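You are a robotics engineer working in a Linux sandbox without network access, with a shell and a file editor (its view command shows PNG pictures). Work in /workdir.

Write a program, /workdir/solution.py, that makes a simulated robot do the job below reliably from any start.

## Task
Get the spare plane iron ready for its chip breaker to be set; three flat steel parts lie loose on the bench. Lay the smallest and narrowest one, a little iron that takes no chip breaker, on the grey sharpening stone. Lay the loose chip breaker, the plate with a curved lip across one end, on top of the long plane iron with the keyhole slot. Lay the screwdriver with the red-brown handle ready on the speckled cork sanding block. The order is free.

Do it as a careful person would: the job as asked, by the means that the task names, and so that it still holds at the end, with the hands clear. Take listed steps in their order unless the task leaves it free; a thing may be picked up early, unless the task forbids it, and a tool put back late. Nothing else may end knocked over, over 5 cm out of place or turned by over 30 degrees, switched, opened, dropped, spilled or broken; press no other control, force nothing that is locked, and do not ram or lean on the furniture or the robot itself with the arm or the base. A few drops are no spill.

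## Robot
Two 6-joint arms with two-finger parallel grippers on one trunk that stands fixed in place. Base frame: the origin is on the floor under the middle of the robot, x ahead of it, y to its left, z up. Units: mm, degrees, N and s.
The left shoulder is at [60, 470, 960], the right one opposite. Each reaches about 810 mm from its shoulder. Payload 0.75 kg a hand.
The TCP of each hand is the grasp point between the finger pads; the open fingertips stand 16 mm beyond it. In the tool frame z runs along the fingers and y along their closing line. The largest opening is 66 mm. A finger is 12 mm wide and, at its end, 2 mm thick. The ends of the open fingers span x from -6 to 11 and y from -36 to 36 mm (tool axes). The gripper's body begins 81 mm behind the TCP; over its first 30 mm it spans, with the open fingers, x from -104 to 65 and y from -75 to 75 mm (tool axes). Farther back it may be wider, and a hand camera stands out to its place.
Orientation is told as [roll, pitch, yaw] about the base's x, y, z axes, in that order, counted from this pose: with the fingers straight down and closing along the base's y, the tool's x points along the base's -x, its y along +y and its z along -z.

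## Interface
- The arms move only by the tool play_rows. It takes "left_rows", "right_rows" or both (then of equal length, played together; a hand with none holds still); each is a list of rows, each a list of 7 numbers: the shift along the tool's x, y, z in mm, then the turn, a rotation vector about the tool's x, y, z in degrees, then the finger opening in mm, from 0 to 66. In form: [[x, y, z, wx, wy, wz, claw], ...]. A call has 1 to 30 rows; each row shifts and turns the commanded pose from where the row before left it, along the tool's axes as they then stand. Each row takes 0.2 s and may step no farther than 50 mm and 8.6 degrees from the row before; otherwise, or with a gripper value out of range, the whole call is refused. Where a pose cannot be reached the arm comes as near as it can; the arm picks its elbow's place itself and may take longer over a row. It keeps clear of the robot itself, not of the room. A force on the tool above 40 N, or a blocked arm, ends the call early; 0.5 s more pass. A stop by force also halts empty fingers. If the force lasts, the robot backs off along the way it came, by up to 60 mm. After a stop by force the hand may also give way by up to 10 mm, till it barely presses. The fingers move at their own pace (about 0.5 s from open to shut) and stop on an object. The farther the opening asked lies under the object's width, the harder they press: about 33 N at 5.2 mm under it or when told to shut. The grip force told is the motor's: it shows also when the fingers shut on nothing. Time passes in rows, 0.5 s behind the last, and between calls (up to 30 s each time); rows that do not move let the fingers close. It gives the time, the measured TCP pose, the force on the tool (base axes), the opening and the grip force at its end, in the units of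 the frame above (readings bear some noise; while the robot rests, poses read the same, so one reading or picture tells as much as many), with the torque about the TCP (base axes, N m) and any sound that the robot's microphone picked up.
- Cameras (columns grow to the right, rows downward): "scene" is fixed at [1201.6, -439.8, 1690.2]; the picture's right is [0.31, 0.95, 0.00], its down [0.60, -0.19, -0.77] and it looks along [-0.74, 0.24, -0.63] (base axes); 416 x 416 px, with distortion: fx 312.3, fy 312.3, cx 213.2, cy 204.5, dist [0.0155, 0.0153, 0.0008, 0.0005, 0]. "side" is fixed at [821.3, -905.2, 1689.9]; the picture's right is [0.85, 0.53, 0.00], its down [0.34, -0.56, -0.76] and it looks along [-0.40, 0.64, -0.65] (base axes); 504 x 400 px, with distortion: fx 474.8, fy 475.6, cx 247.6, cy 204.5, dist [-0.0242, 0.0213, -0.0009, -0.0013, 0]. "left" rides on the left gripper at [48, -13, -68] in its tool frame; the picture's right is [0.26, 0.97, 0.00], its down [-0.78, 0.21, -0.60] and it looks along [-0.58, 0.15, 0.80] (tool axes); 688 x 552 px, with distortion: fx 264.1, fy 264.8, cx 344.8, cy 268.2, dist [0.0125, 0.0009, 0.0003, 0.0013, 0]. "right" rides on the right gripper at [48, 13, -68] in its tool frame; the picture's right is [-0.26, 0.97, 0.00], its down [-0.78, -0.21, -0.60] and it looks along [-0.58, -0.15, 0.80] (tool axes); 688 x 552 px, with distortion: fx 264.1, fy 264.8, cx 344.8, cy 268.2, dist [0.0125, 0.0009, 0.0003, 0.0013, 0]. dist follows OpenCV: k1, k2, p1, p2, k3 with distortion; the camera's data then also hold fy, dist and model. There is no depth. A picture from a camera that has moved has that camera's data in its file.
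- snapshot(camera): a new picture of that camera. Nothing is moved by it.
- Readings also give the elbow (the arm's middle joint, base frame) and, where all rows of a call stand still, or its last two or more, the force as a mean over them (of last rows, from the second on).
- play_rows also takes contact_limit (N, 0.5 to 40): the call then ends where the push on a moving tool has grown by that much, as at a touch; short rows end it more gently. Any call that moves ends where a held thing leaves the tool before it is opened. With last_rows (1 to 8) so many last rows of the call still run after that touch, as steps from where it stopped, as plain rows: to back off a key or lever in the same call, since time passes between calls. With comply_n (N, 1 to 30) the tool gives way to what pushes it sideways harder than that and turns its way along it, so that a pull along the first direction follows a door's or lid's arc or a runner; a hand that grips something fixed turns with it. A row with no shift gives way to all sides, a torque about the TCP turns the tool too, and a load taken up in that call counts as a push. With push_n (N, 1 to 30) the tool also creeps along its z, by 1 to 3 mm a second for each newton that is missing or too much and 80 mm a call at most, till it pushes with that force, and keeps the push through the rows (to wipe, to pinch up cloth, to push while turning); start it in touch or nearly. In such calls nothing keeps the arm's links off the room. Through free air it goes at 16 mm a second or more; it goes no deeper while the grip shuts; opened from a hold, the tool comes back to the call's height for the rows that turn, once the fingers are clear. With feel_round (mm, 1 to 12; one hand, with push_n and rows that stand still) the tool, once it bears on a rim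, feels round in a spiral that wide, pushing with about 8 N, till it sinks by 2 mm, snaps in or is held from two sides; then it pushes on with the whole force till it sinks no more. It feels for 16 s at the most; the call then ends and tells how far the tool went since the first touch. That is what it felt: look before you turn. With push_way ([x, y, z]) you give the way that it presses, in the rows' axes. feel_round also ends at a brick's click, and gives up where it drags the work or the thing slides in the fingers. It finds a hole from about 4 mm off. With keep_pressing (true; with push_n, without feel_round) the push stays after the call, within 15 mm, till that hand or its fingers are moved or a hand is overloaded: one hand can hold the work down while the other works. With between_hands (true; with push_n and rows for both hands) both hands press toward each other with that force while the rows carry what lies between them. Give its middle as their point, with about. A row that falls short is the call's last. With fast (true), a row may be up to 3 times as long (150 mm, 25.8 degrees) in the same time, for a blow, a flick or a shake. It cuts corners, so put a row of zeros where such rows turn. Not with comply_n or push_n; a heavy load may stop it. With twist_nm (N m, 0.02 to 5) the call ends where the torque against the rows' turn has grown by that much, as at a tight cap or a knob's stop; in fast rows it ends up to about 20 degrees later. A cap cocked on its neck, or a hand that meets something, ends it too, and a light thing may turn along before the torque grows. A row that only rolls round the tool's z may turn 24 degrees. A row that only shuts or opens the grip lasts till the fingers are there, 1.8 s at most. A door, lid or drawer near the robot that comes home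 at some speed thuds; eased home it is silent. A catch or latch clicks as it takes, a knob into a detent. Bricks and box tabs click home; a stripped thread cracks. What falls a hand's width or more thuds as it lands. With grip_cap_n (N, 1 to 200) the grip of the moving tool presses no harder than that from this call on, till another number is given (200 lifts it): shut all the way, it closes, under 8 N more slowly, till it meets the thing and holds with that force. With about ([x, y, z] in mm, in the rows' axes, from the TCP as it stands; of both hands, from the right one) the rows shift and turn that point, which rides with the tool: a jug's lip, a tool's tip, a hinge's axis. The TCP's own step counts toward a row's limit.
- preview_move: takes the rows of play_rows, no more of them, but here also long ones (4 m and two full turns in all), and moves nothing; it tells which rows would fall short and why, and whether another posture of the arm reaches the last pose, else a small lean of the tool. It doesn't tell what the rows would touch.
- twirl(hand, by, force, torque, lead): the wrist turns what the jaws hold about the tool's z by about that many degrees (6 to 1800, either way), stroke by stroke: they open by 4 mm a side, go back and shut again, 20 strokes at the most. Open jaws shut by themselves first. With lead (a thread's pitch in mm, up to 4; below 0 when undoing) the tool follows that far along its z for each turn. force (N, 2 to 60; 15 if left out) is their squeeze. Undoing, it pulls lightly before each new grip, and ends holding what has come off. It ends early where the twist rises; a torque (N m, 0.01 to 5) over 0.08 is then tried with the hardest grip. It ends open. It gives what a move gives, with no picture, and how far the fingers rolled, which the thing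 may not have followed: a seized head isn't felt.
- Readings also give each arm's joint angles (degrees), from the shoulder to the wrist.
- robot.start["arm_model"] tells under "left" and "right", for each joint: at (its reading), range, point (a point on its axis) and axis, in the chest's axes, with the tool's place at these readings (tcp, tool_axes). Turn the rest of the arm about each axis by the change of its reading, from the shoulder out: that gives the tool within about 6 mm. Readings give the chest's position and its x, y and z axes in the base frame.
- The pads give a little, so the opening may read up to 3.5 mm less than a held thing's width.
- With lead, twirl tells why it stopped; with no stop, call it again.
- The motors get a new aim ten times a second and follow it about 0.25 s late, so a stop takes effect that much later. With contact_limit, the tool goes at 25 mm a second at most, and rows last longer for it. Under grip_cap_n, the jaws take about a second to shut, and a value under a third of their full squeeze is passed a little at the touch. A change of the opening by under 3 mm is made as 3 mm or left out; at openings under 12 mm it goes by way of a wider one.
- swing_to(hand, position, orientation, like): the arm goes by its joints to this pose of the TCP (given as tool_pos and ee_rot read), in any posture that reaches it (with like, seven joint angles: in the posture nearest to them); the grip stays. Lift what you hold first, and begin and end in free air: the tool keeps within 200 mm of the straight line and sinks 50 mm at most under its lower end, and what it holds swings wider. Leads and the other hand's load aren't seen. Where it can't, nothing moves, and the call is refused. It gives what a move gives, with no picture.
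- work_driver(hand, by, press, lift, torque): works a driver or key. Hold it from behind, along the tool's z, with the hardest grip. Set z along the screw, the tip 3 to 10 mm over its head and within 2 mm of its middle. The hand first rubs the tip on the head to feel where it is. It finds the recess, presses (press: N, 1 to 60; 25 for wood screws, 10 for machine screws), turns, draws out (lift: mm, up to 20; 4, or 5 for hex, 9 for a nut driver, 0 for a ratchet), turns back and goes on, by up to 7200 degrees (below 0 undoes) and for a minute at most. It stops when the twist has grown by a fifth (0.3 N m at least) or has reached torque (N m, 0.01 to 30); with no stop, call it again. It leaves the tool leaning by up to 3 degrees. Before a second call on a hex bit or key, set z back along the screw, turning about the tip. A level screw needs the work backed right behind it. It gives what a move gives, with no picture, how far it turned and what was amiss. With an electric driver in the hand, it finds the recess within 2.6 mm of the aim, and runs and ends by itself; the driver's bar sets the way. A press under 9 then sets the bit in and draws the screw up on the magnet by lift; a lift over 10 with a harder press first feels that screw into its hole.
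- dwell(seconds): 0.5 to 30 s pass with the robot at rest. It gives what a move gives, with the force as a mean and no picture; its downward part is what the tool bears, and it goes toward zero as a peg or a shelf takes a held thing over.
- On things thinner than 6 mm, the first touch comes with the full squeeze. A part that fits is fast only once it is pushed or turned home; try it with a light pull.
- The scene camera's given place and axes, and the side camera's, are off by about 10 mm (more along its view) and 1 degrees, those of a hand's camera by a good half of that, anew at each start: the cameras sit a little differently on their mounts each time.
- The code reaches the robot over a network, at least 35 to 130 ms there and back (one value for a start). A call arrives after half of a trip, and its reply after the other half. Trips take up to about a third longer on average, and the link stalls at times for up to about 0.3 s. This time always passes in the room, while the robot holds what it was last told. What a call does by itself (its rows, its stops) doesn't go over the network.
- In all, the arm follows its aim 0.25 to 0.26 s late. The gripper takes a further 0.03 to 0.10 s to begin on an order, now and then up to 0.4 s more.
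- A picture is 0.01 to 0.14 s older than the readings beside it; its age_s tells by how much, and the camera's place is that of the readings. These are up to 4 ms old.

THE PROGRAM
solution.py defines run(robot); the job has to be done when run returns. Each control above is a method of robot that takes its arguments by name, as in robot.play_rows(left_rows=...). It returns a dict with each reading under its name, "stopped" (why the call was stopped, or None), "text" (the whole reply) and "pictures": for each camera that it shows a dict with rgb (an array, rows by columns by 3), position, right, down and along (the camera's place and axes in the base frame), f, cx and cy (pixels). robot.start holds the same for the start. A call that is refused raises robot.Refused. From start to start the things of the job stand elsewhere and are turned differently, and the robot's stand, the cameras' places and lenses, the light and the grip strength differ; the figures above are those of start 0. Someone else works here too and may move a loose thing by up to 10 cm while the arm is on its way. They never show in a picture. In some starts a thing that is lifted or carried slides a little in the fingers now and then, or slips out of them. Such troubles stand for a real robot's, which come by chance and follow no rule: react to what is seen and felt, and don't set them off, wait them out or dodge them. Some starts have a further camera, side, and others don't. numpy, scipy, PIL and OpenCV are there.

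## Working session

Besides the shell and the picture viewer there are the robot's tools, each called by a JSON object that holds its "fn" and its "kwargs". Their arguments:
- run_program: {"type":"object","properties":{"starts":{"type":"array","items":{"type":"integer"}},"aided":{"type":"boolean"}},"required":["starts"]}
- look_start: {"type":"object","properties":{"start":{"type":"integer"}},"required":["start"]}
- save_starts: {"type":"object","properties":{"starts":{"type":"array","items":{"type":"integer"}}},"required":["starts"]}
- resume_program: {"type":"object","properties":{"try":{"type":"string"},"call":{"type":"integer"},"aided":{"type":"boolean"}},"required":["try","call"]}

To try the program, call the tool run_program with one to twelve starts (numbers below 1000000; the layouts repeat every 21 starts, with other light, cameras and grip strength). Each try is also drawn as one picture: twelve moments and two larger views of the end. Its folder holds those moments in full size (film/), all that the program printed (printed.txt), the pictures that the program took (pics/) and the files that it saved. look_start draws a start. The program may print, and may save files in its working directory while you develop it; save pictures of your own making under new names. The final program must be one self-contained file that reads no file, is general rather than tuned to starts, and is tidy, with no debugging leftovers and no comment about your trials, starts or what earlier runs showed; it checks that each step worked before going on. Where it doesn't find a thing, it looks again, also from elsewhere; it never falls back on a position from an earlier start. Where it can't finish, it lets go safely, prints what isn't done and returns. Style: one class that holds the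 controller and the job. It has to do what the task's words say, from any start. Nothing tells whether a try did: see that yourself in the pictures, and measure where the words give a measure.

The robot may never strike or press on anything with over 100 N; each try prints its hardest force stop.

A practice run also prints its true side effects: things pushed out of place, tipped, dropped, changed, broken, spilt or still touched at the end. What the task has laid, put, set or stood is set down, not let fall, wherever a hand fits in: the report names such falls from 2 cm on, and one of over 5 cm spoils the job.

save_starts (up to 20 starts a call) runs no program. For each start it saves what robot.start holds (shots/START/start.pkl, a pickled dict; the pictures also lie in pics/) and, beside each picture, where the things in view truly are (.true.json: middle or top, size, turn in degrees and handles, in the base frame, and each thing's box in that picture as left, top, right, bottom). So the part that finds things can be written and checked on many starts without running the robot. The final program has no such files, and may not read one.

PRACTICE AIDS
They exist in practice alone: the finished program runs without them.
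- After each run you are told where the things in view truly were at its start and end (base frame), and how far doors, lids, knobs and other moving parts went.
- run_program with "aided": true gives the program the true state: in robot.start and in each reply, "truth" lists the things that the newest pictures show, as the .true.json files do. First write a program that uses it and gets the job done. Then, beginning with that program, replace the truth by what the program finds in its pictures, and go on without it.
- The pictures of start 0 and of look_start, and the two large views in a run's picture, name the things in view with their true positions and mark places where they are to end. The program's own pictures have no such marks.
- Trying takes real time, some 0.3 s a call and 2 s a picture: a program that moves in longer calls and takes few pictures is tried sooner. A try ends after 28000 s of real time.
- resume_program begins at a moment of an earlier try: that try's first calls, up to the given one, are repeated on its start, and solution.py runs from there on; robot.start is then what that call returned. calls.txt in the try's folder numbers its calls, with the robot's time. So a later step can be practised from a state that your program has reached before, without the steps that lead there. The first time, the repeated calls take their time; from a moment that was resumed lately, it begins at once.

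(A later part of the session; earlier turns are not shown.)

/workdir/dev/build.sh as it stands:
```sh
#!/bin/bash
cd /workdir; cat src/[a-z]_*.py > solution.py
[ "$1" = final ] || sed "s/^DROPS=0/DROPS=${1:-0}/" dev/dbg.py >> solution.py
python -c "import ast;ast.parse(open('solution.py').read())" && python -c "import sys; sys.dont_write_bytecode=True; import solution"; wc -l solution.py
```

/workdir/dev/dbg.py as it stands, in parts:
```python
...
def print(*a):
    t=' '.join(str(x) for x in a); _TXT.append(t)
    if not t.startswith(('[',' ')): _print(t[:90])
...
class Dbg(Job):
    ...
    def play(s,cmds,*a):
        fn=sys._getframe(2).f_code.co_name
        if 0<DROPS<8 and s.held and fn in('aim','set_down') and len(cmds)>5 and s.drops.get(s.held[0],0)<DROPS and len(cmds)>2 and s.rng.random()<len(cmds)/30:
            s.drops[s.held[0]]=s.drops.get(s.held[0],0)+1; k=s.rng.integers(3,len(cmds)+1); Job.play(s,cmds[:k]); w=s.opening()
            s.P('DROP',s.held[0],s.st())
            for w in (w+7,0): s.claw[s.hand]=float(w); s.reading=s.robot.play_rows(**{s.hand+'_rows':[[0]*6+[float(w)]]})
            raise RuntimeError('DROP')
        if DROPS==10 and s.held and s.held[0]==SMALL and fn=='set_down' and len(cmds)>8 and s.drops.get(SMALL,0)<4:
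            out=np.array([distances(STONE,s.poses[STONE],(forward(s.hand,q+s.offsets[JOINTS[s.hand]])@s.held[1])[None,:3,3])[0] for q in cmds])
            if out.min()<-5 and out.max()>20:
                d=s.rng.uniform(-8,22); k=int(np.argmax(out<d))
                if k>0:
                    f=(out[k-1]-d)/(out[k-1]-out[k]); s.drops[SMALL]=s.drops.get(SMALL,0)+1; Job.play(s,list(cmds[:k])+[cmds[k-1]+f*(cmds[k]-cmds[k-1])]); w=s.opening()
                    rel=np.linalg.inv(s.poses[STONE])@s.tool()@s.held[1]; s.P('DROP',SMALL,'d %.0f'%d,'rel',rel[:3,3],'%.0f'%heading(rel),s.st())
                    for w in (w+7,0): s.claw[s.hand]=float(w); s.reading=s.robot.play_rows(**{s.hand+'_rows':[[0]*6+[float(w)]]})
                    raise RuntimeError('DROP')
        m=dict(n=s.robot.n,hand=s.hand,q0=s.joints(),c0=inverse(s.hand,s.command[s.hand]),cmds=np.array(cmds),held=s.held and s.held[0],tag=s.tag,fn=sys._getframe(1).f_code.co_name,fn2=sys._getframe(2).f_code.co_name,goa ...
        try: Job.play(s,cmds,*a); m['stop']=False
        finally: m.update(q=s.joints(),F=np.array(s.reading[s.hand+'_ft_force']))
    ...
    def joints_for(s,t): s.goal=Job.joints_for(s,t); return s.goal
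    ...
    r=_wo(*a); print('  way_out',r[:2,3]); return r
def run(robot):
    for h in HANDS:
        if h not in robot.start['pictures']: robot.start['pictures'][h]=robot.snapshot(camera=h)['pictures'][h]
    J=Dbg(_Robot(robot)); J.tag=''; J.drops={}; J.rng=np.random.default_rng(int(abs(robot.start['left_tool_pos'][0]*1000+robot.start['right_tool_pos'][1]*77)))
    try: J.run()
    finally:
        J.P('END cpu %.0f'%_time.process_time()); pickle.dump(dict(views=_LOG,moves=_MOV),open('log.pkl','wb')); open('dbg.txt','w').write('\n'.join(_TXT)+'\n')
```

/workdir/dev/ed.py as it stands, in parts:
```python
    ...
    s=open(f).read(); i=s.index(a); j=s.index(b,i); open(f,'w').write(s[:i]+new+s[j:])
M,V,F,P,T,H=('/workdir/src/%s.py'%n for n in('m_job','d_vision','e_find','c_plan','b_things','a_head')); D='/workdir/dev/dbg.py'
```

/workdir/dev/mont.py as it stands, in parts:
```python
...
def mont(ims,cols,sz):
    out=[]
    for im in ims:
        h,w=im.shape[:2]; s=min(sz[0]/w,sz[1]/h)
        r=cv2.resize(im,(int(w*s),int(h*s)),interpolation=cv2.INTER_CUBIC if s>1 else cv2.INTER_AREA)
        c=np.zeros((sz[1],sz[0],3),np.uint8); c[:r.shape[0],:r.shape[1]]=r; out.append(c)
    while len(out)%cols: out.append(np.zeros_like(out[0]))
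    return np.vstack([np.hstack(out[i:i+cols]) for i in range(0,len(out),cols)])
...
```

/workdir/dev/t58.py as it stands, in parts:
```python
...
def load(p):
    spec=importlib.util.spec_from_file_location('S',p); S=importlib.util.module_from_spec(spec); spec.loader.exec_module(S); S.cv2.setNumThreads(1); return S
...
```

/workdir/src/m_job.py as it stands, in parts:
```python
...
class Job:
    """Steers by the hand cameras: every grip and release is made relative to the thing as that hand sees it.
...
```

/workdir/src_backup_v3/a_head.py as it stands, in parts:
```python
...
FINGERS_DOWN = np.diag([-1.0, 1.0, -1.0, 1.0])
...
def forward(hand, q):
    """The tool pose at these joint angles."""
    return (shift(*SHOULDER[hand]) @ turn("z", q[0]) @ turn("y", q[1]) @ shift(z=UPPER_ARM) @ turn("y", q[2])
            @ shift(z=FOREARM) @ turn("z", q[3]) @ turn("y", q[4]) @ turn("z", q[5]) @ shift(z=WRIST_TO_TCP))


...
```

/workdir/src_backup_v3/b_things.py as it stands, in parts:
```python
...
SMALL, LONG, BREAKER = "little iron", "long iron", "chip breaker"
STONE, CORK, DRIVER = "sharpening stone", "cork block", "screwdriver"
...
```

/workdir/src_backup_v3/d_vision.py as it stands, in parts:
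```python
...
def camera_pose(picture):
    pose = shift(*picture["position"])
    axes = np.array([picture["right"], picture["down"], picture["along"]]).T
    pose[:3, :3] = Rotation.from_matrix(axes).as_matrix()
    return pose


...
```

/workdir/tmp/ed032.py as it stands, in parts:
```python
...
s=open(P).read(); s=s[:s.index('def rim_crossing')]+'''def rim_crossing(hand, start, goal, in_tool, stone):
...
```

```bash
cd /workdir/runs/040_start2044 && sed -n 120,150p calls.txt | tr '\n' ';'; echo; ls pics | grep png | tr '\n' ' '; cat ../../dev/mont.py
```

```text
120 175.3 s play_rows;121 176.7 s play_rows;122 176.8 s snapshot;123 178.5 s play_rows;124 179.5 s play_rows;125 179.6 s snapshot;126 181.3 s play_rows;127 181.5 s snapshot;128 183.1 s play_rows;129 183.1 s snapshot;130 189.0 s play_rows;131 189.1 s snapshot;132 191.8 s play_rows;133 193.2 s play_rows;134 194.6 s play_rows;135 196.4 s play_rows;136 197.6 s play_rows;137 197.7 s snapshot;138 199.6 s play_rows;139 199.7 s snapshot;140 203.5 s play_rows;141 203.6 s snapshot;142 206.9 s play_rows;143 209.1 s play_rows;144 209.2 s snapshot;145 211.7 s play_rows;146 213.4 s play_rows;147 213.5 s snapshot;148 215.8 s play_rows;149 217.4 s play_rows;150 217.5 s snapshot;
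000_left.png 000_right.png 000_scene.png 000_side.png 005_left.png 009_right.png 012_right.png 015_right.png 021_right.png 024_right.png 026_right.png 032_right.png 035_right.png 038_right.png 041_right.png 043_right.png 045_right.png 048_right.png 054_right.png 057_right.png 065_right.png 072_right.png 074_right.png 077_right.png 079_right.png 087_right.png 090_right.png 095_left.png 099_left.png 102_left.png 105_left.png 107_left.png 114_left.png 118_right.png 125_right.png 127_right.png 129_right.png 132_right.png 134_right.png 141_right.png 145_left.png 148_left.png 151_left.png 154_left.png 156_left.png 158_left.png 165_left.png 167_left.png 170_left.png 173_right.png 176_left.png 180_right.png 183_left.png 187_right.png 190_left.png 194_right.png 197_left.png 200_left.png 202_left.png 205_left.png 207_left.png 209_left.png 211_left.png 213_left.png 220_left.png 222_left.png 228_left.png 235_left.png 241_left.png 248_left.png 250_left.png 252_left.png 254_left.png 261_left.png 263_left.png 265_left.png 272_left.png 279_left.png 285_left.png 291_left.png 293_left.png 295_left.png 298_left.png 300_left.png 302_left.png 309_left.png 312_left.png 314_left.png 316_left.png 318_left.png 320_left.png 322_left.png 330_left.png 336_left.png 338_left.png 344_left.png 354_left.png 358_right.png 360_right.png import pickle,sys,cv2,numpy as np
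def mont(ims,cols,sz):
    out=[]
    for im in ims:
        h,w=im.shape[:2]; s=min(sz[0]/w,sz[1]/h)
        r=cv2.resize(im,(int(w*s),int(h*s)),interpolation=cv2.INTER_CUBIC if s>1 else cv2.INTER_AREA)
        c=np.zeros((sz[1],sz[0],3),np.uint8); c[:r.shape[0],:r.shape[1]]=r; out.append(c)
    while len(out)%cols: out.append(np.zeros_like(out[0]))
    return np.vstack([np.hstack(out[i:i+cols]) for i in range(0,len(out),cols)])
if __name__=='__main__':
    cam=sys.argv[1]; ss=[int(a) for a in sys.argv[3:]]
    ims=[]
    for s in ss:
        st=pickle.load(open(f'shots/{s}/start.pkl','rb'))
        im=st['pictures'][cam]['rgb'][:,:,::-1].copy()
        cv2.putText(im,str(s),(5,20),0,0.7,(0,255,255),2); ims.append(im)
    h,w=ims[0].shape[:2]
    cv2.imwrite(sys.argv[2],mont(ims,4 if cam=='scene' else 3,(w,h)))
```

```bash
cd /workdir && cat src/d_vision.py src/e_find.py
```

```text
# ---------------------------------------------------------------- seeing

# The share of edge points that has to fit: where a thing is expected on another or on the bench, anywhere else,
# and to end a search.
FAINT_FIT, FAIR_FIT, GOOD_FIT, SURE_FIT = 0.62, 0.68, 0.78, 0.9
NUDGES = [step_pose(0.01 * unit) for unit in np.eye(6)]


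def arc(x, radius, start, end, z):
    angles = np.radians(np.linspace(start, end, 7))
    return [(x + radius * np.cos(a), radius * np.sin(a), z) for a in angles]


def slot(x0, x1, radius, z):
    return arc(x1, radius, 90, -90, z) + arc(x0, radius, -90, -270, z)


def on_breaker(points):
    return [(x, y, 9 + x * np.tan(np.radians(BREAKER_SLOPE))) for x, y, _ in points]


# Holes run clockwise, so that the material is always on an edge's left.
HOLES = {
    SMALL: [slot(-18.9, 2.7, 4.4, 3), arc(45.7, 4.0, 360, 51, 3)],
    LONG: [arc(63.9, 5.3, 90, -90, 2) + arc(-52.8, 9.2, -35, -325, 2)],
    BREAKER: [on_breaker(slot(-9.0, 2.5, 5.6, 0)),
              on_breaker([(31.2, 3.6, 0), (36.2, 3.6, 0), (36.2, -3.6, 0), (31.2, -3.6, 0)])],
}
SOLID_X = {SMALL: [*range(-44, -26, 3), *range(12, 38, 3)], BREAKER: [*range(-44, -17, 3), *range(42, 58, 3)]}


def edge_model(name):
    """Points on a thing's edges, and the edges' directions there. Round parts have no fixed edges and are left out."""
    loops = [along_sides(outline(name), 3.0)] + [along_sides(hole, 2.8) for hole in HOLES.get(name, [])]
    points, directions = (np.vstack(column) for column in zip(*loops))
    keep = {DRIVER: points[:, 0] < -28, BREAKER: points[:, 0] > -46}.get(name, slice(None))
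    return points[keep], directions[keep]


def driver_model(on_edge):
    """The edges of the screwdriver's blade and points on its oval handle, as it lies flat or on its narrow side."""
    x, angle = (a.ravel() for a in np.meshgrid(np.r_[1:66:4, 67:74:2], np.radians(np.arange(0, 360, 10))))
    radius, axis = (np.interp(x, *np.array(HALF_OUTLINE[DRIVER]).T[[0, i]]) for i in (1, 2))
    width, height = (0.82, 1.0) if on_edge else (1.0, 0.82)
    handle = np.c_[x, width * radius * np.cos(angle), axis + height * radius * np.sin(angle)]
    lift = [0, 0, 2.3 * on_edge]
    points, directions = EDGES[DRIVER]
    keep = points[:, 0] > (-47 if on_edge else -99)
    return points[keep] + lift, directions[keep], handle + lift


EDGES = {name: edge_model(name) for name in HALF_OUTLINE}
DRIVER_MODELS = driver_model(False), driver_model(True)


def edges_seen(name, camera):
    """The thing's edges in each way that it may lie, for a camera at this place in its frame. The screwdriver's
    handle shows its silhouette, and may hide the blade."""
    if name != DRIVER:
        yield EDGES[name]
        return
    for points, directions, handle in DRIVER_MODELS:
        facing = Rotation.align_vectors([camera - handle.mean(0)], [[0, 0, 1]])[0].as_matrix()
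        body, blade = (local[:, :2] / -local[:, 2:] for local in ((p - camera) @ facing for p in (handle, points)))
        hull = ConvexHull(body)
        bare = (blade @ hull.equations[:, :2].T + hull.equations[:, 2]).max(1) > 0.04
        rim = along_sides(handle[hull.vertices], 2.5)
        yield tuple(np.vstack([a[bare], b[rim[0][:, 0] > 8]]) for a, b in zip((points, directions), rim))


def finger_edges(opening):
    """Points on the fingertips' silhouettes in the tool frame, and the edges' directions there."""
    lines = []
    for side in (-1, 1):
        inner = opening / 2 - 0.27
        outer_corner = np.array([TIP[0], inner + TIP_THICKNESS, TIP[2]])
        near_corner, far_corner = np.array([TIP[0], inner, TIP[2]]), np.array([TIP[0] - TIP_WIDTH, inner, TIP[2]])
        outer_way, inner_way = np.array([0.22, 0.40, -1]), np.array([-0.34, 0.09, -1])
        for line in ((outer_corner + 30 * outer_way, outer_corner + outer_way),
                     (near_corner - [1, 0, 0], far_corner + [1, 0, 0]),
                     (far_corner + inner_way, far_corner + 22 * inner_way)):
            lines.append(along_sides((np.array(line) * [1, side, 1])[::side], 1.2, closed=False))
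    return tuple(np.vstack(column) for column in zip(*lines))


def finger_hulls(opening):
    """Points that enclose each finger, in the tool frame."""
    corners = np.array([(9.5, -1.5, 17.5), (9.5, 4, 17.5), (-3, -1.5, 17.5), (-36, 5, -80), (20, 0, -30),
                        (20, 25, -30), (20, 42, -48), (-36, 42, -80)])
    return [(corners + [0, opening / 2, 0]) * [1, side, 1] for side in (-1, 1)]


def project(view, points):
    """Pixel positions of points in the base frame; far outside for what is behind the camera."""
    local = (points - view["camera"][:3, 3]) @ view["camera"][:3, :3]
    ahead = local[..., 2] > 0.15 * np.linalg.norm(local, axis=-1)
    x, y = (np.where(ahead, local[..., i] / np.maximum(local[..., 2], 1e-6), 6.0) for i in (0, 1))
    k1, k2, p1, p2, k3 = view["dist"]
    r2 = np.minimum(x * x + y * y, 4.0)
    gain = 1 + r2 * (k1 + r2 * (k2 + r2 * k3))
    return np.stack([view["cx"] + view["f"] * (x * gain + 2 * p1 * x * y + p2 * (r2 + 2 * x * x)),
                     view["cy"] + view["fy"] * (y * gain + 2 * p2 * x * y + p1 * (r2 + 2 * y * y))], -1)


def project_edges(view, pose, points, directions):
    """Pixel positions of edge points, and the unit normals that point away from the material."""
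    pixels = project(view, apply(pose, points))
    way = project(view, apply(pose, points + 0.1 * directions)) - pixels
    return pixels, way[:, ::-1] * [-1, 1] / (np.linalg.norm(way, axis=1, keepdims=True) + 1e-9)


def sample(image, pixels, order=1):
    return map_coordinates(image, [pixels[..., 1], pixels[..., 0]], order=order, mode="nearest")


def colour_channels(rgb):
    """Brightness, warmth and redness as logarithms, whose steps don't depend on exposure or colour cast."""
    rgb = cv2.GaussianBlur(rgb.astype(np.float32), (0, 0), 0.8) + 10
    return np.log([rgb.mean(2), rgb[..., 0] / rgb[..., 2], rgb[..., 0] / rgb[..., 1]])


def hide(view, points, margin, filled=True):
    """Mark the convex hull of these points in the picture, or just its rim, as not to be looked at."""
    local = apply(np.linalg.inv(view["camera"]), points)
    local[:, 2] = np.maximum(local[:, 2], 0.2 * np.linalg.norm(local, axis=1))
    hull = cv2.convexHull(np.rint(project(view, apply(view["camera"], local))).astype(np.int32))
    if filled:
        cv2.fillConvexPoly(view["free"], hull, 0)
    cv2.polylines(view["free"], [hull], True, 0, 2 * margin)


def edge_strength(name, brightness, warmth, redness):
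    """How much a step in the three channels, taken outward, looks like this thing's edge."""
    if name == "finger":
        return brightness
    if name == STONE:
        return 1.4 * warmth
    if name == CORK:
        return np.hypot(0.7 * np.minimum(brightness, 0), 2 * np.minimum(redness, 0))
    if name == DRIVER:
        return np.sqrt(0.3 * brightness ** 2 + warmth ** 2 + 3 * np.minimum(redness, 0) ** 2)
    return np.hypot(0.7 * brightness, 1.4 * np.maximum(warmth, 0))


def find_edges(view, name, pixels, normals, reach):
    """Search along the normals: the offset in pixels of each point's edge, and its strength."""
    offsets = np.arange(-reach - 1, reach + 1.1, 0.5)
    spread = np.linspace(-1, 1, 7 if name == CORK else 3) * (6 if name == CORK else 1.5)
    grid = (pixels[:, None, None] + offsets[:, None, None] * normals[:, None, None]
            + spread[:, None] * (normals[:, ::-1] * [1, -1])[:, None, None])
    profiles = np.array([sample(channel, grid).mean(-1) for channel in view["channels"]])
    strength = edge_strength(name, *(profiles[..., 2:] - profiles[..., :-2]))
    offsets = offsets[1:-1]
    peak = (strength[:, 1:-1] >= strength[:, :-2]) & (strength[:, 1:-1] >= strength[:, 2:])
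    merit = peak * np.sqrt(np.maximum(strength[:, 1:-1], 0)) * np.exp(-0.5 * (offsets[1:-1] / reach) ** 2)
    best, rows = merit.argmax(1) + 1, np.arange(len(pixels))
    before, at, after = (strength[rows, best + i] for i in (-1, 0, 1))
    refined = offsets[best] + np.clip(0.25 * (before - after) / (before - 2 * at + after - 1e-9), -0.25, 0.25)
    return refined, np.where(merit.max(1) > 0, at, 0)


def fit_edges(view, name, model, pose, sigma, reaches, prior=None):
    """Refine a pose so that the model's edges lie on the picture's. sigma tells how far it may lie from the prior
    pose, as a shift and a turn in its own axes. Gives the pose, which points are in sight and which fit."""
    prior = pose if prior is None else prior
    points, directions = model
    for reach in reaches:
        pixels, normals = project_edges(view, pose, points, directions)
        in_sight = sample(view["free"], pixels, 0) > 0
        offsets, strength = find_edges(view, name, pixels, normals, reach)
        usable = in_sight & (strength > (0.025 if name == CORK else 0.035))
        slopes = np.stack([((project(view, apply(pose @ nudge, points)) - pixels) * normals).sum(1) / 0.01
                           for nudge in NUDGES], 1)
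        stiffness = (0.8 * reach / np.asarray(sigma, float)) ** 2
        drift, step = step_between(prior, pose), np.zeros(6)
        for _ in range(6):
            weights = usable / (1 + ((offsets - slopes @ step) / (0.3 * reach)) ** 2) ** 2
            step = np.linalg.solve((slopes.T * weights) @ slopes + np.diag(stiffness),
                                   (slopes.T * weights) @ offsets - stiffness * drift)
        pose = pose @ step_pose(step)
    return pose, in_sight, usable & (np.abs(offsets - slopes @ step) < 0.6 * reach)


def camera_pose(picture):
    pose = shift(*picture["position"])
    axes = np.array([picture["right"], picture["down"], picture["along"]]).T
    pose[:3, :3] = Rotation.from_matrix(axes).as_matrix()
    return pose


def make_view(picture, camera):
    """A picture with its camera's pose and lens, its colour channels and a mask of what is free to look at."""
    view = {key: picture[key] for key in ("rgb", "f", "cx", "cy")}
    view.update(fy=picture.get("fy", picture["f"]), dist=picture.get("dist", [0.0] * 5), camera=camera,
                channels=colour_channels(picture["rgb"]), free=np.zeros(picture["rgb"].shape[:2], np.uint8))
    view["free"][4:-4, 4:-4] = 1
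    return view


def calibrate_mount(picture, mount, opening):
    """The camera's true pose in the tool frame, from the open fingertips in its picture, and the share that fits."""
    view, model = make_view(picture, mount), finger_edges(opening)
    normals = project_edges(view, np.eye(4), *model)[1]
    brightness = cv2.GaussianBlur(view["channels"][0], (0, 0), 2.5)
    offsets = combinations(*[np.arange(-16.5, 17, 1.5)] * 3)
    pixels = project(view, model[0][::3] + offsets[:, None])
    steps = sample(brightness, pixels + normals[::3], 0) - sample(brightness, pixels - normals[::3], 0)
    start = shift(*offsets[np.minimum(steps, 0.2).mean(1).argmax()])
    pose, _, fits = fit_edges(view, "finger", model, start, [6, 6, 6, 0.5, 0.5, 0.5], (6, 4, 2, 1.5))
    return np.linalg.inv(pose) @ mount, fits.mean()


# ---------------------------------------------------------------- finding things

def inner_points(name):
    """Points well inside the thing's top, beside any holes."""
    if name == DRIVER:
        return np.array([(x, y, 12 + 0.07 * x) for x in range(14, 64, 4) for y in (-6, 0, 6)], float)
    x = np.repeat(np.linspace(-0.8, 0.85, 22) * HALF_SIZE[name][0], 2)
    width, z = (np.interp(x, *np.array(HALF_OUTLINE[name]).T[[0, i]]) for i in (1, 2))
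    return np.c_[x, 0.62 * width * np.resize([-1, 1], len(x)), z]


def has_its_colour(view, name, pose, on_bench):
    """Whether the surface at this pose stands out from what is around it as the thing's does. Steel is smooth and
    cooler than the bench, but about as grey as the stone."""
    points, directions = along_sides(outline(name), 5.0)
    inside, around = (project(view, apply(pose, p))
                      for p in (inner_points(name), points + 9 * np.cross(directions, [0, 0, 1])))
    inside, around = (p[sample(view["free"], p, 0) > 0] for p in (inside, around))
    if min(len(inside), len(around)) < 6:
        return name == LONG and len(around) >= 6  # the breaker may cover it
    brightness, warmth, redness = (np.median(sample(channel, inside)) - np.median(sample(channel, around))
                                   for channel in view["channels"])
    grain = np.median(np.hypot(*(sample(view["channels"][0], inside + e) - sample(view["channels"][0], inside - e)
                                 for e in 0.5 * np.eye(2))))
    if name == DRIVER:
        return redness > 0.18
    if name == CORK:
        return (brightness > 0.08 or redness > 0.06) and warmth > -0.15 and grain > 0.01
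    if name == STONE:
        return warmth < -0.15 and grain > 0.01
    return (warmth < -0.03 or brightness > 0.3 if on_bench else warmth < 0.1) and grain < 0.03


def groove_depth(view, name, pose):
    """How much a part's middle line stands out where it should be solid, as it does on the long iron's slot."""
    x = np.array(SOLID_X.get(name, []), float)[:, None]
    points = np.stack(np.broadcast_arrays(x, [-10, 0, 10], np.interp(x, *np.array(HALF_OUTLINE[name]).T[::2])), -1)
    pixels = project(view, apply(pose, points))
    pixels = pixels[(sample(view["free"], pixels, 0) > 0).all(1)]
    if len(pixels) < 3:
        return 0.0
    brightness, warmth = (sample(channel, pixels) @ [-0.5, 1, -0.5] for channel in view["channels"][:2])
    return np.median(np.hypot(0.7 * brightness, 1.4 * warmth))


def refine(view, name, pose, slack, tilt, check_colour=True):
    """Fit a thing that lies within about slack of this pose. Gives its pose and how well it fits, from 0 to 1."""
    models = edges_seen(name, (np.linalg.inv(pose) @ view["camera"])[:3, 3])
    fits = [fit_model(view, name, model, pose, slack, tilt, check_colour) for model in models]
    return max(fits, key=lambda fit: fit[1])


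def fit_model(view, name, model, pose, slack, tilt, check_colour):
    """Fit one edge model. It counts only if enough of it is in sight, both lengthwise and crosswise."""
    (points, directions), camera = model, (np.linalg.inv(pose) @ view["camera"])[:3, 3]
    if (sample(view["free"], project(view, apply(pose, points)), 0) > 0).mean() < 0.15:
        return pose, 0.0
    scale = view["f"] / np.linalg.norm(camera)
    widest = np.clip(slack * scale, 4, 30)
    finest = np.clip(1.6 * scale, 2, 5) if name == DRIVER else np.clip(1.1 * scale, 2, 3.5)
    reaches = np.r_[widest, np.geomspace(widest, finest, 5)]
    sigma = [1.5 * slack, 1.5 * slack, slack, tilt / 3 if name == DRIVER else tilt, tilt, 0.7 * slack]
    fitted, in_sight, fits = fit_edges(view, name, model, pose, sigma, reaches)
    crosswise = np.abs(directions @ [0, camera[2], -camera[1]]) > 0.3 * np.linalg.norm(camera[1:])
    groups = in_sight & crosswise, in_sight & ~crosswise
    if in_sight.mean() < (0.2 if name == LONG else 0.33) or groups[0].sum() < 3 or groups[1].sum() < 14:
        return pose, 0.0
    change = step_between(pose, fitted)
    if np.linalg.norm(change[3:5]) > 4 * tilt or abs(change[2]) > 3 * slack:
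        return pose, 0.0
    quality = min(np.mean([fits[group].mean() for group in groups]), 0.75 + 0.35 * in_sight.mean())
    if slack > 5 or quality < SURE_FIT:  # a sure fit just where it was expected needs no other proof
        if (groups[0].sum() < 7 or check_colour and not has_its_colour(view, name, fitted, lies_on_bench(pose))
                or groove_depth(view, name, fitted) > 0.12):
            return pose, 0.0
    return fitted, quality


def likeness(name, channels, seen):
    """How much each pixel of a bench map looks like the thing rather than like the wood."""
    light = seen & (channels[0] > np.percentile(channels[0][seen], 80) - 0.7)
    brightness, warmth, redness = (c - np.median(c[light]) for c in channels)
    if name == DRIVER:
        value = (redness - 0.1) / 0.2
    elif name == CORK:
        value = np.minimum(redness / 0.06, brightness / 0.25)
    else:
        value = (0.8 * np.maximum(brightness - 0.1, 0) - warmth / 0.22) * (brightness > -0.7)
    return np.where(seen, np.clip(value, -0.2, 1), 0.2).astype(np.float32)


def candidates(view, name, centre, span, count):
    """The likeliest poses of a thing on the bench within span of centre, by its colour and outline."""
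    cell = 2.5
    corners = outline(name)[outline(name)[:, 0] > -12] if name == DRIVER else outline(name)
    radius = int(np.linalg.norm(corners[:, :2], axis=1).max() * 1.12 / cell) + 6
    xs, ys = (c + cell * np.arange(-(s // cell) - radius, s // cell + radius + 1) for c, s in zip(centre, span))
    x, y = np.meshgrid(xs, ys)
    plane = np.stack([x, y, np.full_like(x, BENCH_Z + corners[:, 2].mean())], -1)
    pixels = project(view, plane)
    rays = view["camera"][:3, 3] - plane
    seen = (sample(view["free"], pixels, 0) > 0) & (rays[..., 2] > 0.4 * np.linalg.norm(rays, axis=-1))
    if seen.sum() < 300:
        return []
    like = likeness(name, [sample(cv2.GaussianBlur(c, (0, 0), 1), pixels) for c in view["channels"]], seen)
    best, best_yaw = -np.inf, 0
    for yaw, scale in itertools.product(range(0, 360 if name == DRIVER else 180, 6), (0.9, 1.0, 1.1)):
        body = np.zeros((2 * radius + 1,) * 2, np.uint8)
        polygon = apply(turn("z", yaw), corners)[:, :2] * scale / cell + radius
        cv2.fillPoly(body, [np.rint(8 * polygon).astype(np.int32)], 1, shift=3)
        rim = cv2.dilate(body, cv2.getStructuringElement(cv2.MORPH_ELLIPSE, (9, 9))) - body
        score = cv2.matchTemplate(like, (body / body.sum() - rim / rim.sum()).astype(np.float32), cv2.TM_CCORR)
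        best, best_yaw = np.maximum(best, score), np.where(score > best, yaw, best_yaw)
    poses = []
    while len(poses) < count and best.max() > 0.2:
        row, column = np.unravel_index(best.argmax(), best.shape)
        poses.append(shift(xs[column + radius], ys[row + radius], BENCH_Z) @ turn("z", best_yaw[row, column]))
        best[max(row - 7, 0):row + 8, max(column - 7, 0):column + 8] = 0
    return poses


def is_plausible(name, pose, poses):
    """A part can't lean while its weight is well over the stone or the cork."""
    if name not in JOBS or inclination(pose) < 7:
        return True
    weight = apply(pose, [GRIP_X[name], 0, 0])
    return all(distances(block, poses[block], weight) > -12 for block in (STONE, CORK) if block in poses)


def best_fit(view, name, poses, guesses, tilt, expected=None):
    """Refine one guess after another, each a pose and its slack, until one surely fits. A fit counts for less if it
    lies far from the expected pose."""
    best = (None, 0.0)
    for guess, slack in guesses:
        pose, quality = refine(view, name, guess, slack, tilt if inclination(guess) < 1 else 8.0)
        if expected is not None:
            quality -= np.clip((np.linalg.norm(step_between(expected, pose)[:3] * [1, 1, 1.5]) - 6) / 130, 0, 0.1)
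        if quality > best[1] and is_plausible(name, pose, poses):
            best = pose, quality
        if best[1] > SURE_FIT:
            break
    return best


def ways_to_lie(name, flat, poses):
    """The poses that a thing seen at about this place may have: on what lies there, or just beside it."""
    pose = resting(name, flat, poses)
    return [pose] if inclination(pose) < 1 else [pose, flat]


def detect(view, name, poses, centre, span, tilt):
    """Search the bench for a thing. Gives its pose and how well it fits."""
    variants = ([shift(x) for x in (0, -12, 12)] if name == DRIVER else
                turn("z", [0, 180]) if name in (SMALL, LONG, BREAKER) else [np.eye(4)])
    guesses = ((pose, slack) for flat in candidates(view, name, centre, span, 8) for slack in (7, 14)
               for variant in variants for pose in ways_to_lie(name, flat @ variant, poses))
    if name == SMALL and STONE in poses:  # it hardly stands out from the stone
        on_stone = itertools.product(range(-42, 43, 14), (0, -13, 13), variants)
        guesses = itertools.chain(guesses, ((poses[STONE] @ shift(x, y, PLACE_HEIGHT[STONE]) @ variant, 9)
                                            for x, y, variant in on_stone))
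    return best_fit(view, name, poses, guesses, tilt)


def locate(view, name, poses, span, tilt):
    """Find a thing at or near the pose it had, else within span of it. Gives its pose or None."""
    expected = poses[name]
    guesses = [(expected, 5), (expected, 10), (expected, 18)]
    guesses += [(expected @ shift(x, y), 8) for x, y in ((-12, 0), (12, 0), (0, -12), (0, 12), (-24, 0), (24, 0))]
    best = best_fit(view, name, poses, guesses, tilt, expected)
    if best[1] < GOOD_FIT and span:
        propped = ((expected @ shift(z=abs(pitch) / 2) @ turn("y", pitch), slack)
                   for pitch in (9, -9, 18, -18) for slack in (6, 14) if name not in (STONE, CORK))
        for pose, quality in (best_fit(view, name, poses, propped, tilt),
                              detect(view, name, poses, expected[:2, 3], (span, span), tilt)):
            if quality > max(GOOD_FIT, best[1] + 0.1):
                best = pose, quality
    return best[0] if best[1] > (FAIR_FIT if lies_on_bench(expected) else FAINT_FIT) else None


def locate_fallen(view, name, poses, tilt):
    """Find a part that fell near its known pose and may lean on other things. Gives its pose or None."""
    steps = sorted(itertools.product(range(-36, 37, 18), range(-48, 49, 12), (0, -18, 18)), key=np.linalg.norm)
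    guesses = ((resting(name, poses[name] @ shift(x, y) @ turn("z", yaw), poses), 9) for x, y, yaw in steps)
    best = detect(view, name, poses, poses[name][:2, 3], (130, 130), tilt)
    if best[1] < SURE_FIT:
        best = max(best, best_fit(view, name, poses, guesses, tilt + 3), key=lambda fit: fit[1])
    return best[0] if best[1] > GOOD_FIT else None


def mask(view, name, pose, whole):
    """Keep a thing that was found from lending its edges to others."""
    if whole:
        hide(view, apply(pose, outline(name) * [1.04, 0.9, 1]), 1)
    if name == STONE:
        hide(view, apply(pose, EDGES[name][0]), 2, filled=False)


def share_in_sight(view, name, pose):
    return (sample(view["free"], project(view, apply(pose, BULK[name])), 0) > 0).mean()
```

```bash
cd /workdir && cat > tmp/m1.py <<'E'
import sys,cv2,glob,os
sys.path.insert(0,'dev')
from mont import mont
d=sys.argv[1]; out=sys.argv[2]; lo,hi=int(sys.argv[3]),int(sys.argv[4]); cols=int(sys.argv[5]) if len(sys.argv)>5 else 4
ims=[]
for f in sorted(glob.glob(d+'/pics/*.png')):
    n=int(os.path.basename(f)[:3])
    if lo<=n<=hi:
        im=cv2.imread(f); cv2.putText(im,os.path.basename(f),(5,30),0,1,(0,255,255),2); ims.append(im)
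w=1600//cols
cv2.imwrite(out,mont(ims,cols,(w,int(w*552/688))))
E
python tmp/m1.py runs/040_start2044 tmp/a.png 156 213; python tmp/m1.py runs/040_start2044 tmp/b.png 300 360
```

```text
(no output)
```

View /workdir/tmp/a.png

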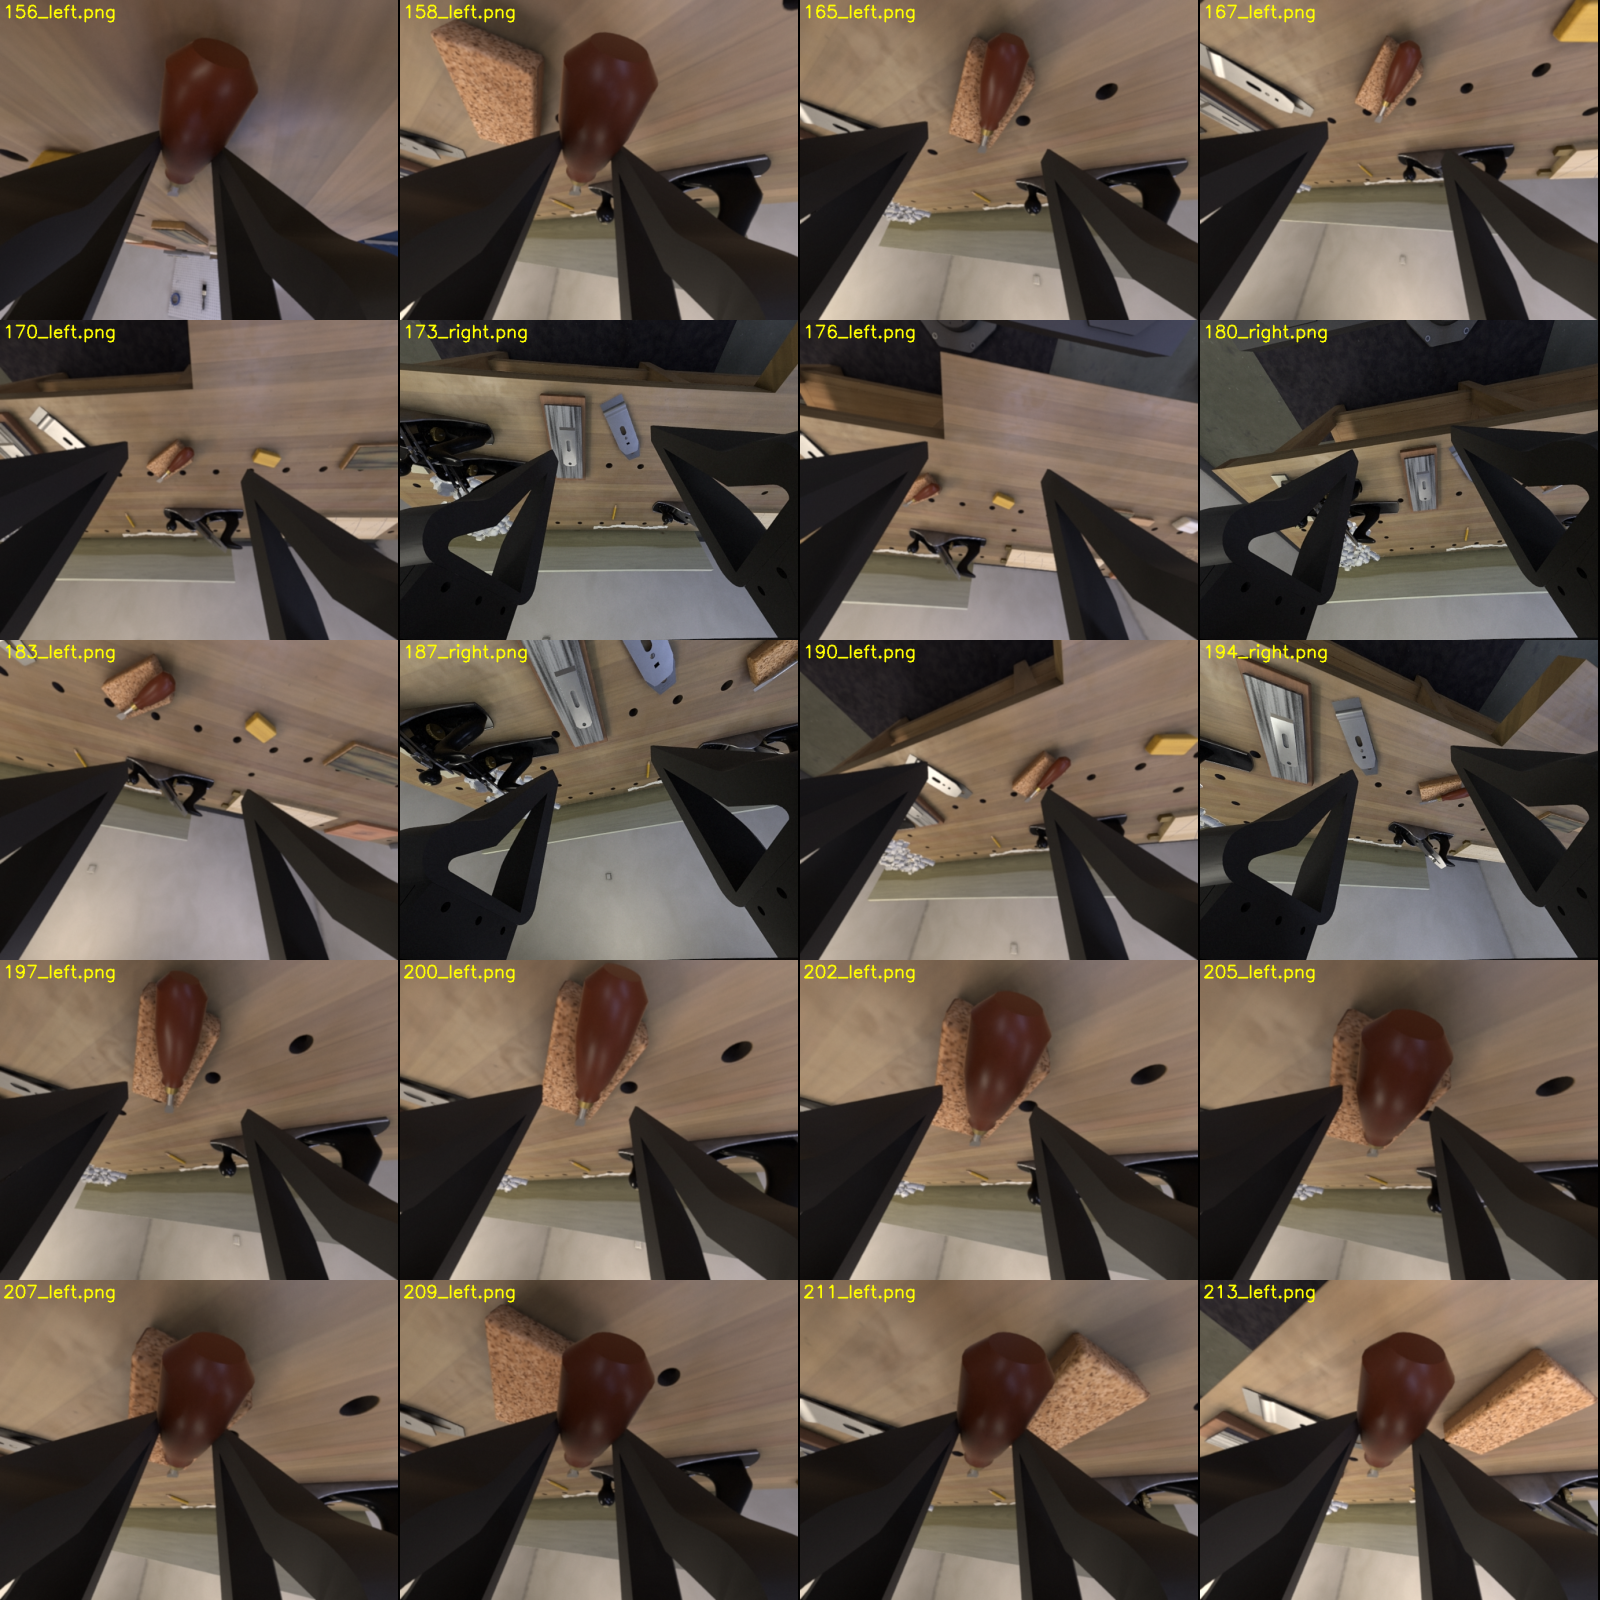

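```bash
cd /workdir && dev/build.sh 0 && cat dev/lg.sh
```

```text
1611 solution.py
#!/bin/bash
# lg.sh run_start pattern nlines
f=$(ls -d /workdir/runs/$1*/ | head -1)dbg.txt
awk -v p="$2" '$0~p{f=1} f' $f | grep -v "^        (" | sed 's/ tw \[[^]]*\] mt [0-9.]*//; s/ lean \[[^]]*\]//; s/  */ /g' | head -${3:-50} | cut -c1-${4:-170}
```

{"fn": "run_program", "kwargs": {"starts": [2044], "aided": false}}

```text
start 2044: the program ran to its end; ended at 128 s after 85 calls; force stops 0; side effects: none; picture: runs/041_start2044/film.png
truly, at the start (base frame, mm): block plane iron middle [545.0, -34.0, 881.0], turned -48.0 degrees; diamond sharpening stone middle [540.0, -270.0, 893.0], turned 90.0 degrees; spare chip breaker middle [440.0, 73.0, 888.0], turned 0.0 degrees; spare iron middle [504.0, -132.0, 881.0], turned -63.0 degrees; chip breaker screwdriver middle [457.0, 343.0, 890.0], turned 150.0 degrees; sanding block middle [558.0, 107.0, 895.0], turned -55.0 degrees; spare chip breaker screw middle [440.0, 92.0, 883.0], turned to 179.9 degrees (shut 0.0, open 180.0); beeswax block middle [560.0, 350.0, 891.0], turned 70.0 degrees
truly, at the end (base frame, mm): block plane iron middle [540.0, -268.0, 907.0], turned -90.0 degrees; diamond sharpening stone middle [540.0, -270.0, 893.0], turned 90.0 degrees; spare chip breaker middle [498.0, -134.0, 890.0], turned -63.0 degrees; spare iron middle [504.0, -132.0, 881.0], turned -63.0 degrees; chip breaker screwdriver middle [559.0, 111.0, 920.0], turned 46.0 degrees; sanding block middle [558.0, 107.0, 895.0], turned -55.0 degrees; smoothing plane lateral lever middle [515.0, -515.0, 985.0], turned to 0.0 degrees (shut -24.0, open 24.0); smoothing plane cam lever middle [512.0, -538.0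, 988.0], turned to -0.0 degrees (shut 0.0, open 95.0); smoothing plane iron middle [508.0, -559.0, 950.0], turned -8.0 degrees; smoothing plane depth wheel middle [510.0, -546.0, 914.0], turned to 60.0 degrees (shut -120.0, open 240.0); smoothing plane middle [507.0, -566.0, 942.0], turned -8.0 degrees; smoothing plane lever cap middle [505.0, -585.0, 939.0], turned -8.0 degrees; smoothing plane chip breaker middle [505.0, -583.0, 932.0], turned -8.0 degrees; jack plane cam lever middle [613.0, -515.0, 988.0], turned to -0.0 degrees (shut 0.0, open 95.0); beeswax block middle [560.0, 350.0, 891.0], turned 70.0 degrees; jack plane iron middle [609.0, -535.0, 950.0], turned -9.0 degrees
truly, parts that move: spare chip breaker screw turns from 0 (shut) to 180 (open) degrees: 179.9 at the start, 179.9 to 180 on the way, 180 at the end; smoothing plane lateral lever turns from -24 (shut) to 24 (open) degrees: 0 at the start, 0 to 0 on the way, 0 at the end; smoothing plane cam lever turns from 0 (shut) to 95 (open) degrees: -0 at the start, -0 to -0 on the way, -0 at the end; smoothing plane depth wheel turns from -120 (shut) to 240 (open) degrees: 60 at the start, 60 to 60 on the way, 60 at the end; jack plane lateral lever turns from -24 (shut) to 24 (open) degrees: 0 at the start, 0 to 0 on the way, 0 at the end; jack plane cam lever turns from 0 (shut) to 95 (open) degrees: -0 at the start, -0 to -0 on the way, -0 at the end; short jack plane depth wheel turns from -120 (shut) to 240 (open) degrees: 60 at the start, 60 to 60 on the way, 60 at the end; short jack plane cam lever turns from 0 (shut) to 95 (open) degrees: -0 at the start, -0 to -0 on the way, -0 at the end
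done
```

```bash
cd /workdir && cp final_v4.py solution.py && ls runs | tail -2
```

```text
040_start2053
041_start2044
```

```bash
cd /workdir && cat runs/040_start2044/pics/165_left.json; echo; cat runs/040_start2044/pics/000_left.json; echo; ls runs/040_start2044/pics | head -12; cat dev/ev.sh; sed -n 1,40p dev/t59.py
```

```text
{"position": [471.1, 189.3, 1048.8], "right": [0.5174, 0.8527, -0.0724], "down": [0.5138, -0.2419, 0.8231], "along": [0.6844, -0.4631, -0.5632], "f": 264.1, "cx": 344.8, "cy": 268.2, "fy": 264.8, "dist": [0.0125, 0.0009, 0.0003, 0.0013, 0], "model": "radial", "age_s": 0.042}
{"position": [265.8, 154.6, 1125.7], "right": [-0.2574, 0.9662, 0.0106], "down": [0.7793, 0.2011, 0.5934], "along": [0.5713, 0.161, -0.8048], "f": 264.1, "cx": 344.8, "cy": 268.2, "fy": 264.8, "dist": [0.0125, 0.0009, 0.0003, 0.0013, 0], "model": "radial", "age_s": 0.019}
000_left.json
000_left.png
000_right.json
000_right.png
000_scene.json
000_scene.png
000_side.json
000_side.png
005_left.json
005_left.png
009_right.json
009_right.png
#!/bin/bash
# ev.sh run_start from to : events only
f=$(ls -d /workdir/runs/$1/ | head -1)dbg.txt
grep "== [gr]\|DROP \|STOP\|failed\|plan\|fingers 0" $f | grep -v "== recover\|failed: DROP\|failed: stopped" | sed 's/  */ /g; s/; the commanded.*//; s/ F \[.*w / w /' | sed -n "${2:-1},${3:-60}p" | cut -c1-120
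import sys; sys.argv=[sys.argv[0],'/workdir/cand_v4.py']
exec(open('/workdir/dev/t51.py').read().split('def job')[0])
from PIL import Image
L=pickle.load(open('/workdir/runs/019_start80/log.pkl','rb')); L=L['views'] if isinstance(L,dict) else L; ims=[]
for i in range(18,24):
    r=L[i]; P={**r['before'],**r['found']}; v=view(r); im=v['rgb'].copy()
    p=P[DRIVER]; print(i,r['tag'],list(r['found']),p[:3,3],round(inclination(p)),'cork',P[CORK][:3,3],round(float(heading(P[CORK]))),'weight %.0f'%distances(CORK,P[CORK],apply(p,[30,0,0])))
    for k,col in((DRIVER,(0,255,255)),(CORK,(0,255,0))):
        for x,y in project(v,apply(P[k],next(iter(edges_seen(k,(np.linalg.inv(P[k])@v['camera'])[:3,3])))[0])): cv2.circle(im,(int(x+.5),int(y+.5)),1,col,-1)
    ims.append(im[:380,190:500])
Image.fromarray(np.hstack(ims[1:])).save('/workdir/tmp/o80.png')
```

{"fn": "save_starts", "kwargs": {"starts": [2044]}}

```text
shots/2044: start.pkl, pics/000_scene.true.json, pics/000_right.true.json, pics/000_left.true.json, pics/000_side.true.json
```

```bash
cd /workdir && cat > dev/replay.py <<'E'
"""replay.py prog.py rundir start [slip_pics...] : feed a run's pictures through the Job, with logging"""
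import sys,json,glob,os,pickle
sys.dont_write_bytecode=True
prog,rundir,start=sys.argv[1:4]; SLIPS=[int(a) for a in sys.argv[4:]]
exec(open(prog).read()); exec(open('/workdir/dev/dbg.py').read().split('def run(robot)')[0])
from PIL import Image
ST=pickle.load(open(f'/workdir/shots/{start}/start.pkl','rb'))
PICS=[f for f in sorted(glob.glob(rundir+'/pics/*.png')) if not os.path.basename(f).startswith('000')]
class Fake:
    Refused=KeyError
    def __init__(s): s.start=ST; s.n=0; s.last={}; s.i=0
    def snapshot(s,camera): return {'pictures':{camera:s.pic}}
class Done(Exception): pass
class Rep(Dbg):
    def put(s,pose):
        s.reading=dict(s.reading); s.reading[s.hand+'_tool_pos']=list(pose[:3,3])
        s.reading[s.hand+'_ee_rot']=list(Rotation.from_matrix((pose@FINGERS_DOWN)[:3,:3]).as_euler('xyz',degrees=True))
    def swing(s,hand,pose): s.command[hand]=pose
    def move(s,*w,pace=0):
        if s.held and s.robot.i<len(PICS) and int(os.path.basename(PICS[s.robot.i])[:3]) in SLIPS and sys._getframe(1).f_code.co_name in('aim','set_down'):
            SLIPS.remove(int(os.path.basename(PICS[s.robot.i])[:3])); s.put(forward(s.hand,s.joints_for(w[len(w)*2//3]))); s.w=0; raise RuntimeError('slip')
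        s.put(forward(s.hand,Job.joints_for(s,w[-1]))); 
        if s.claw[s.hand]>0: s.w=s.claw[s.hand]
    def settle(s,*a): pass
    def opening(s): return s.w
    def set_fingers(s,w): s.claw[s.hand]=w; s.w=w if w else {SMALL:34.0,BREAKER:49.8,DRIVER:27.5}[s.part]
    def work_on(s,p): s.part=p; return Job.work_on(s,p)
    def look(s):
        if s.robot.i>=len(PICS): raise Done
        f=PICS[s.robot.i]; s.robot.i+=1; s.robot.n=int(os.path.basename(f)[:3])
        if s.hand not in f: print('[WRONG HAND',f,s.hand); raise Done
        p=json.load(open(f[:-4]+'.json')); p['rgb']=np.array(Image.open(f).convert('RGB')); s.robot.pic=p
        s.put(camera_pose(p)@np.linalg.inv(s.given_mount[s.hand])); return Dbg.look(s)
J=Rep(Fake()); J.tag=''; J.drops={}; J.w=66.
try: J.run()
except Done: pass
pickle.dump(dict(views=_LOG),open('/workdir/tmp/rep.pkl','wb')); open('/workdir/tmp/rep.txt','w').write('\n'.join(_TXT)+'\n')
E
python tmp/m1.py runs/040_start2044 tmp/a.png 5 118 6
```

```text
(no output)
```

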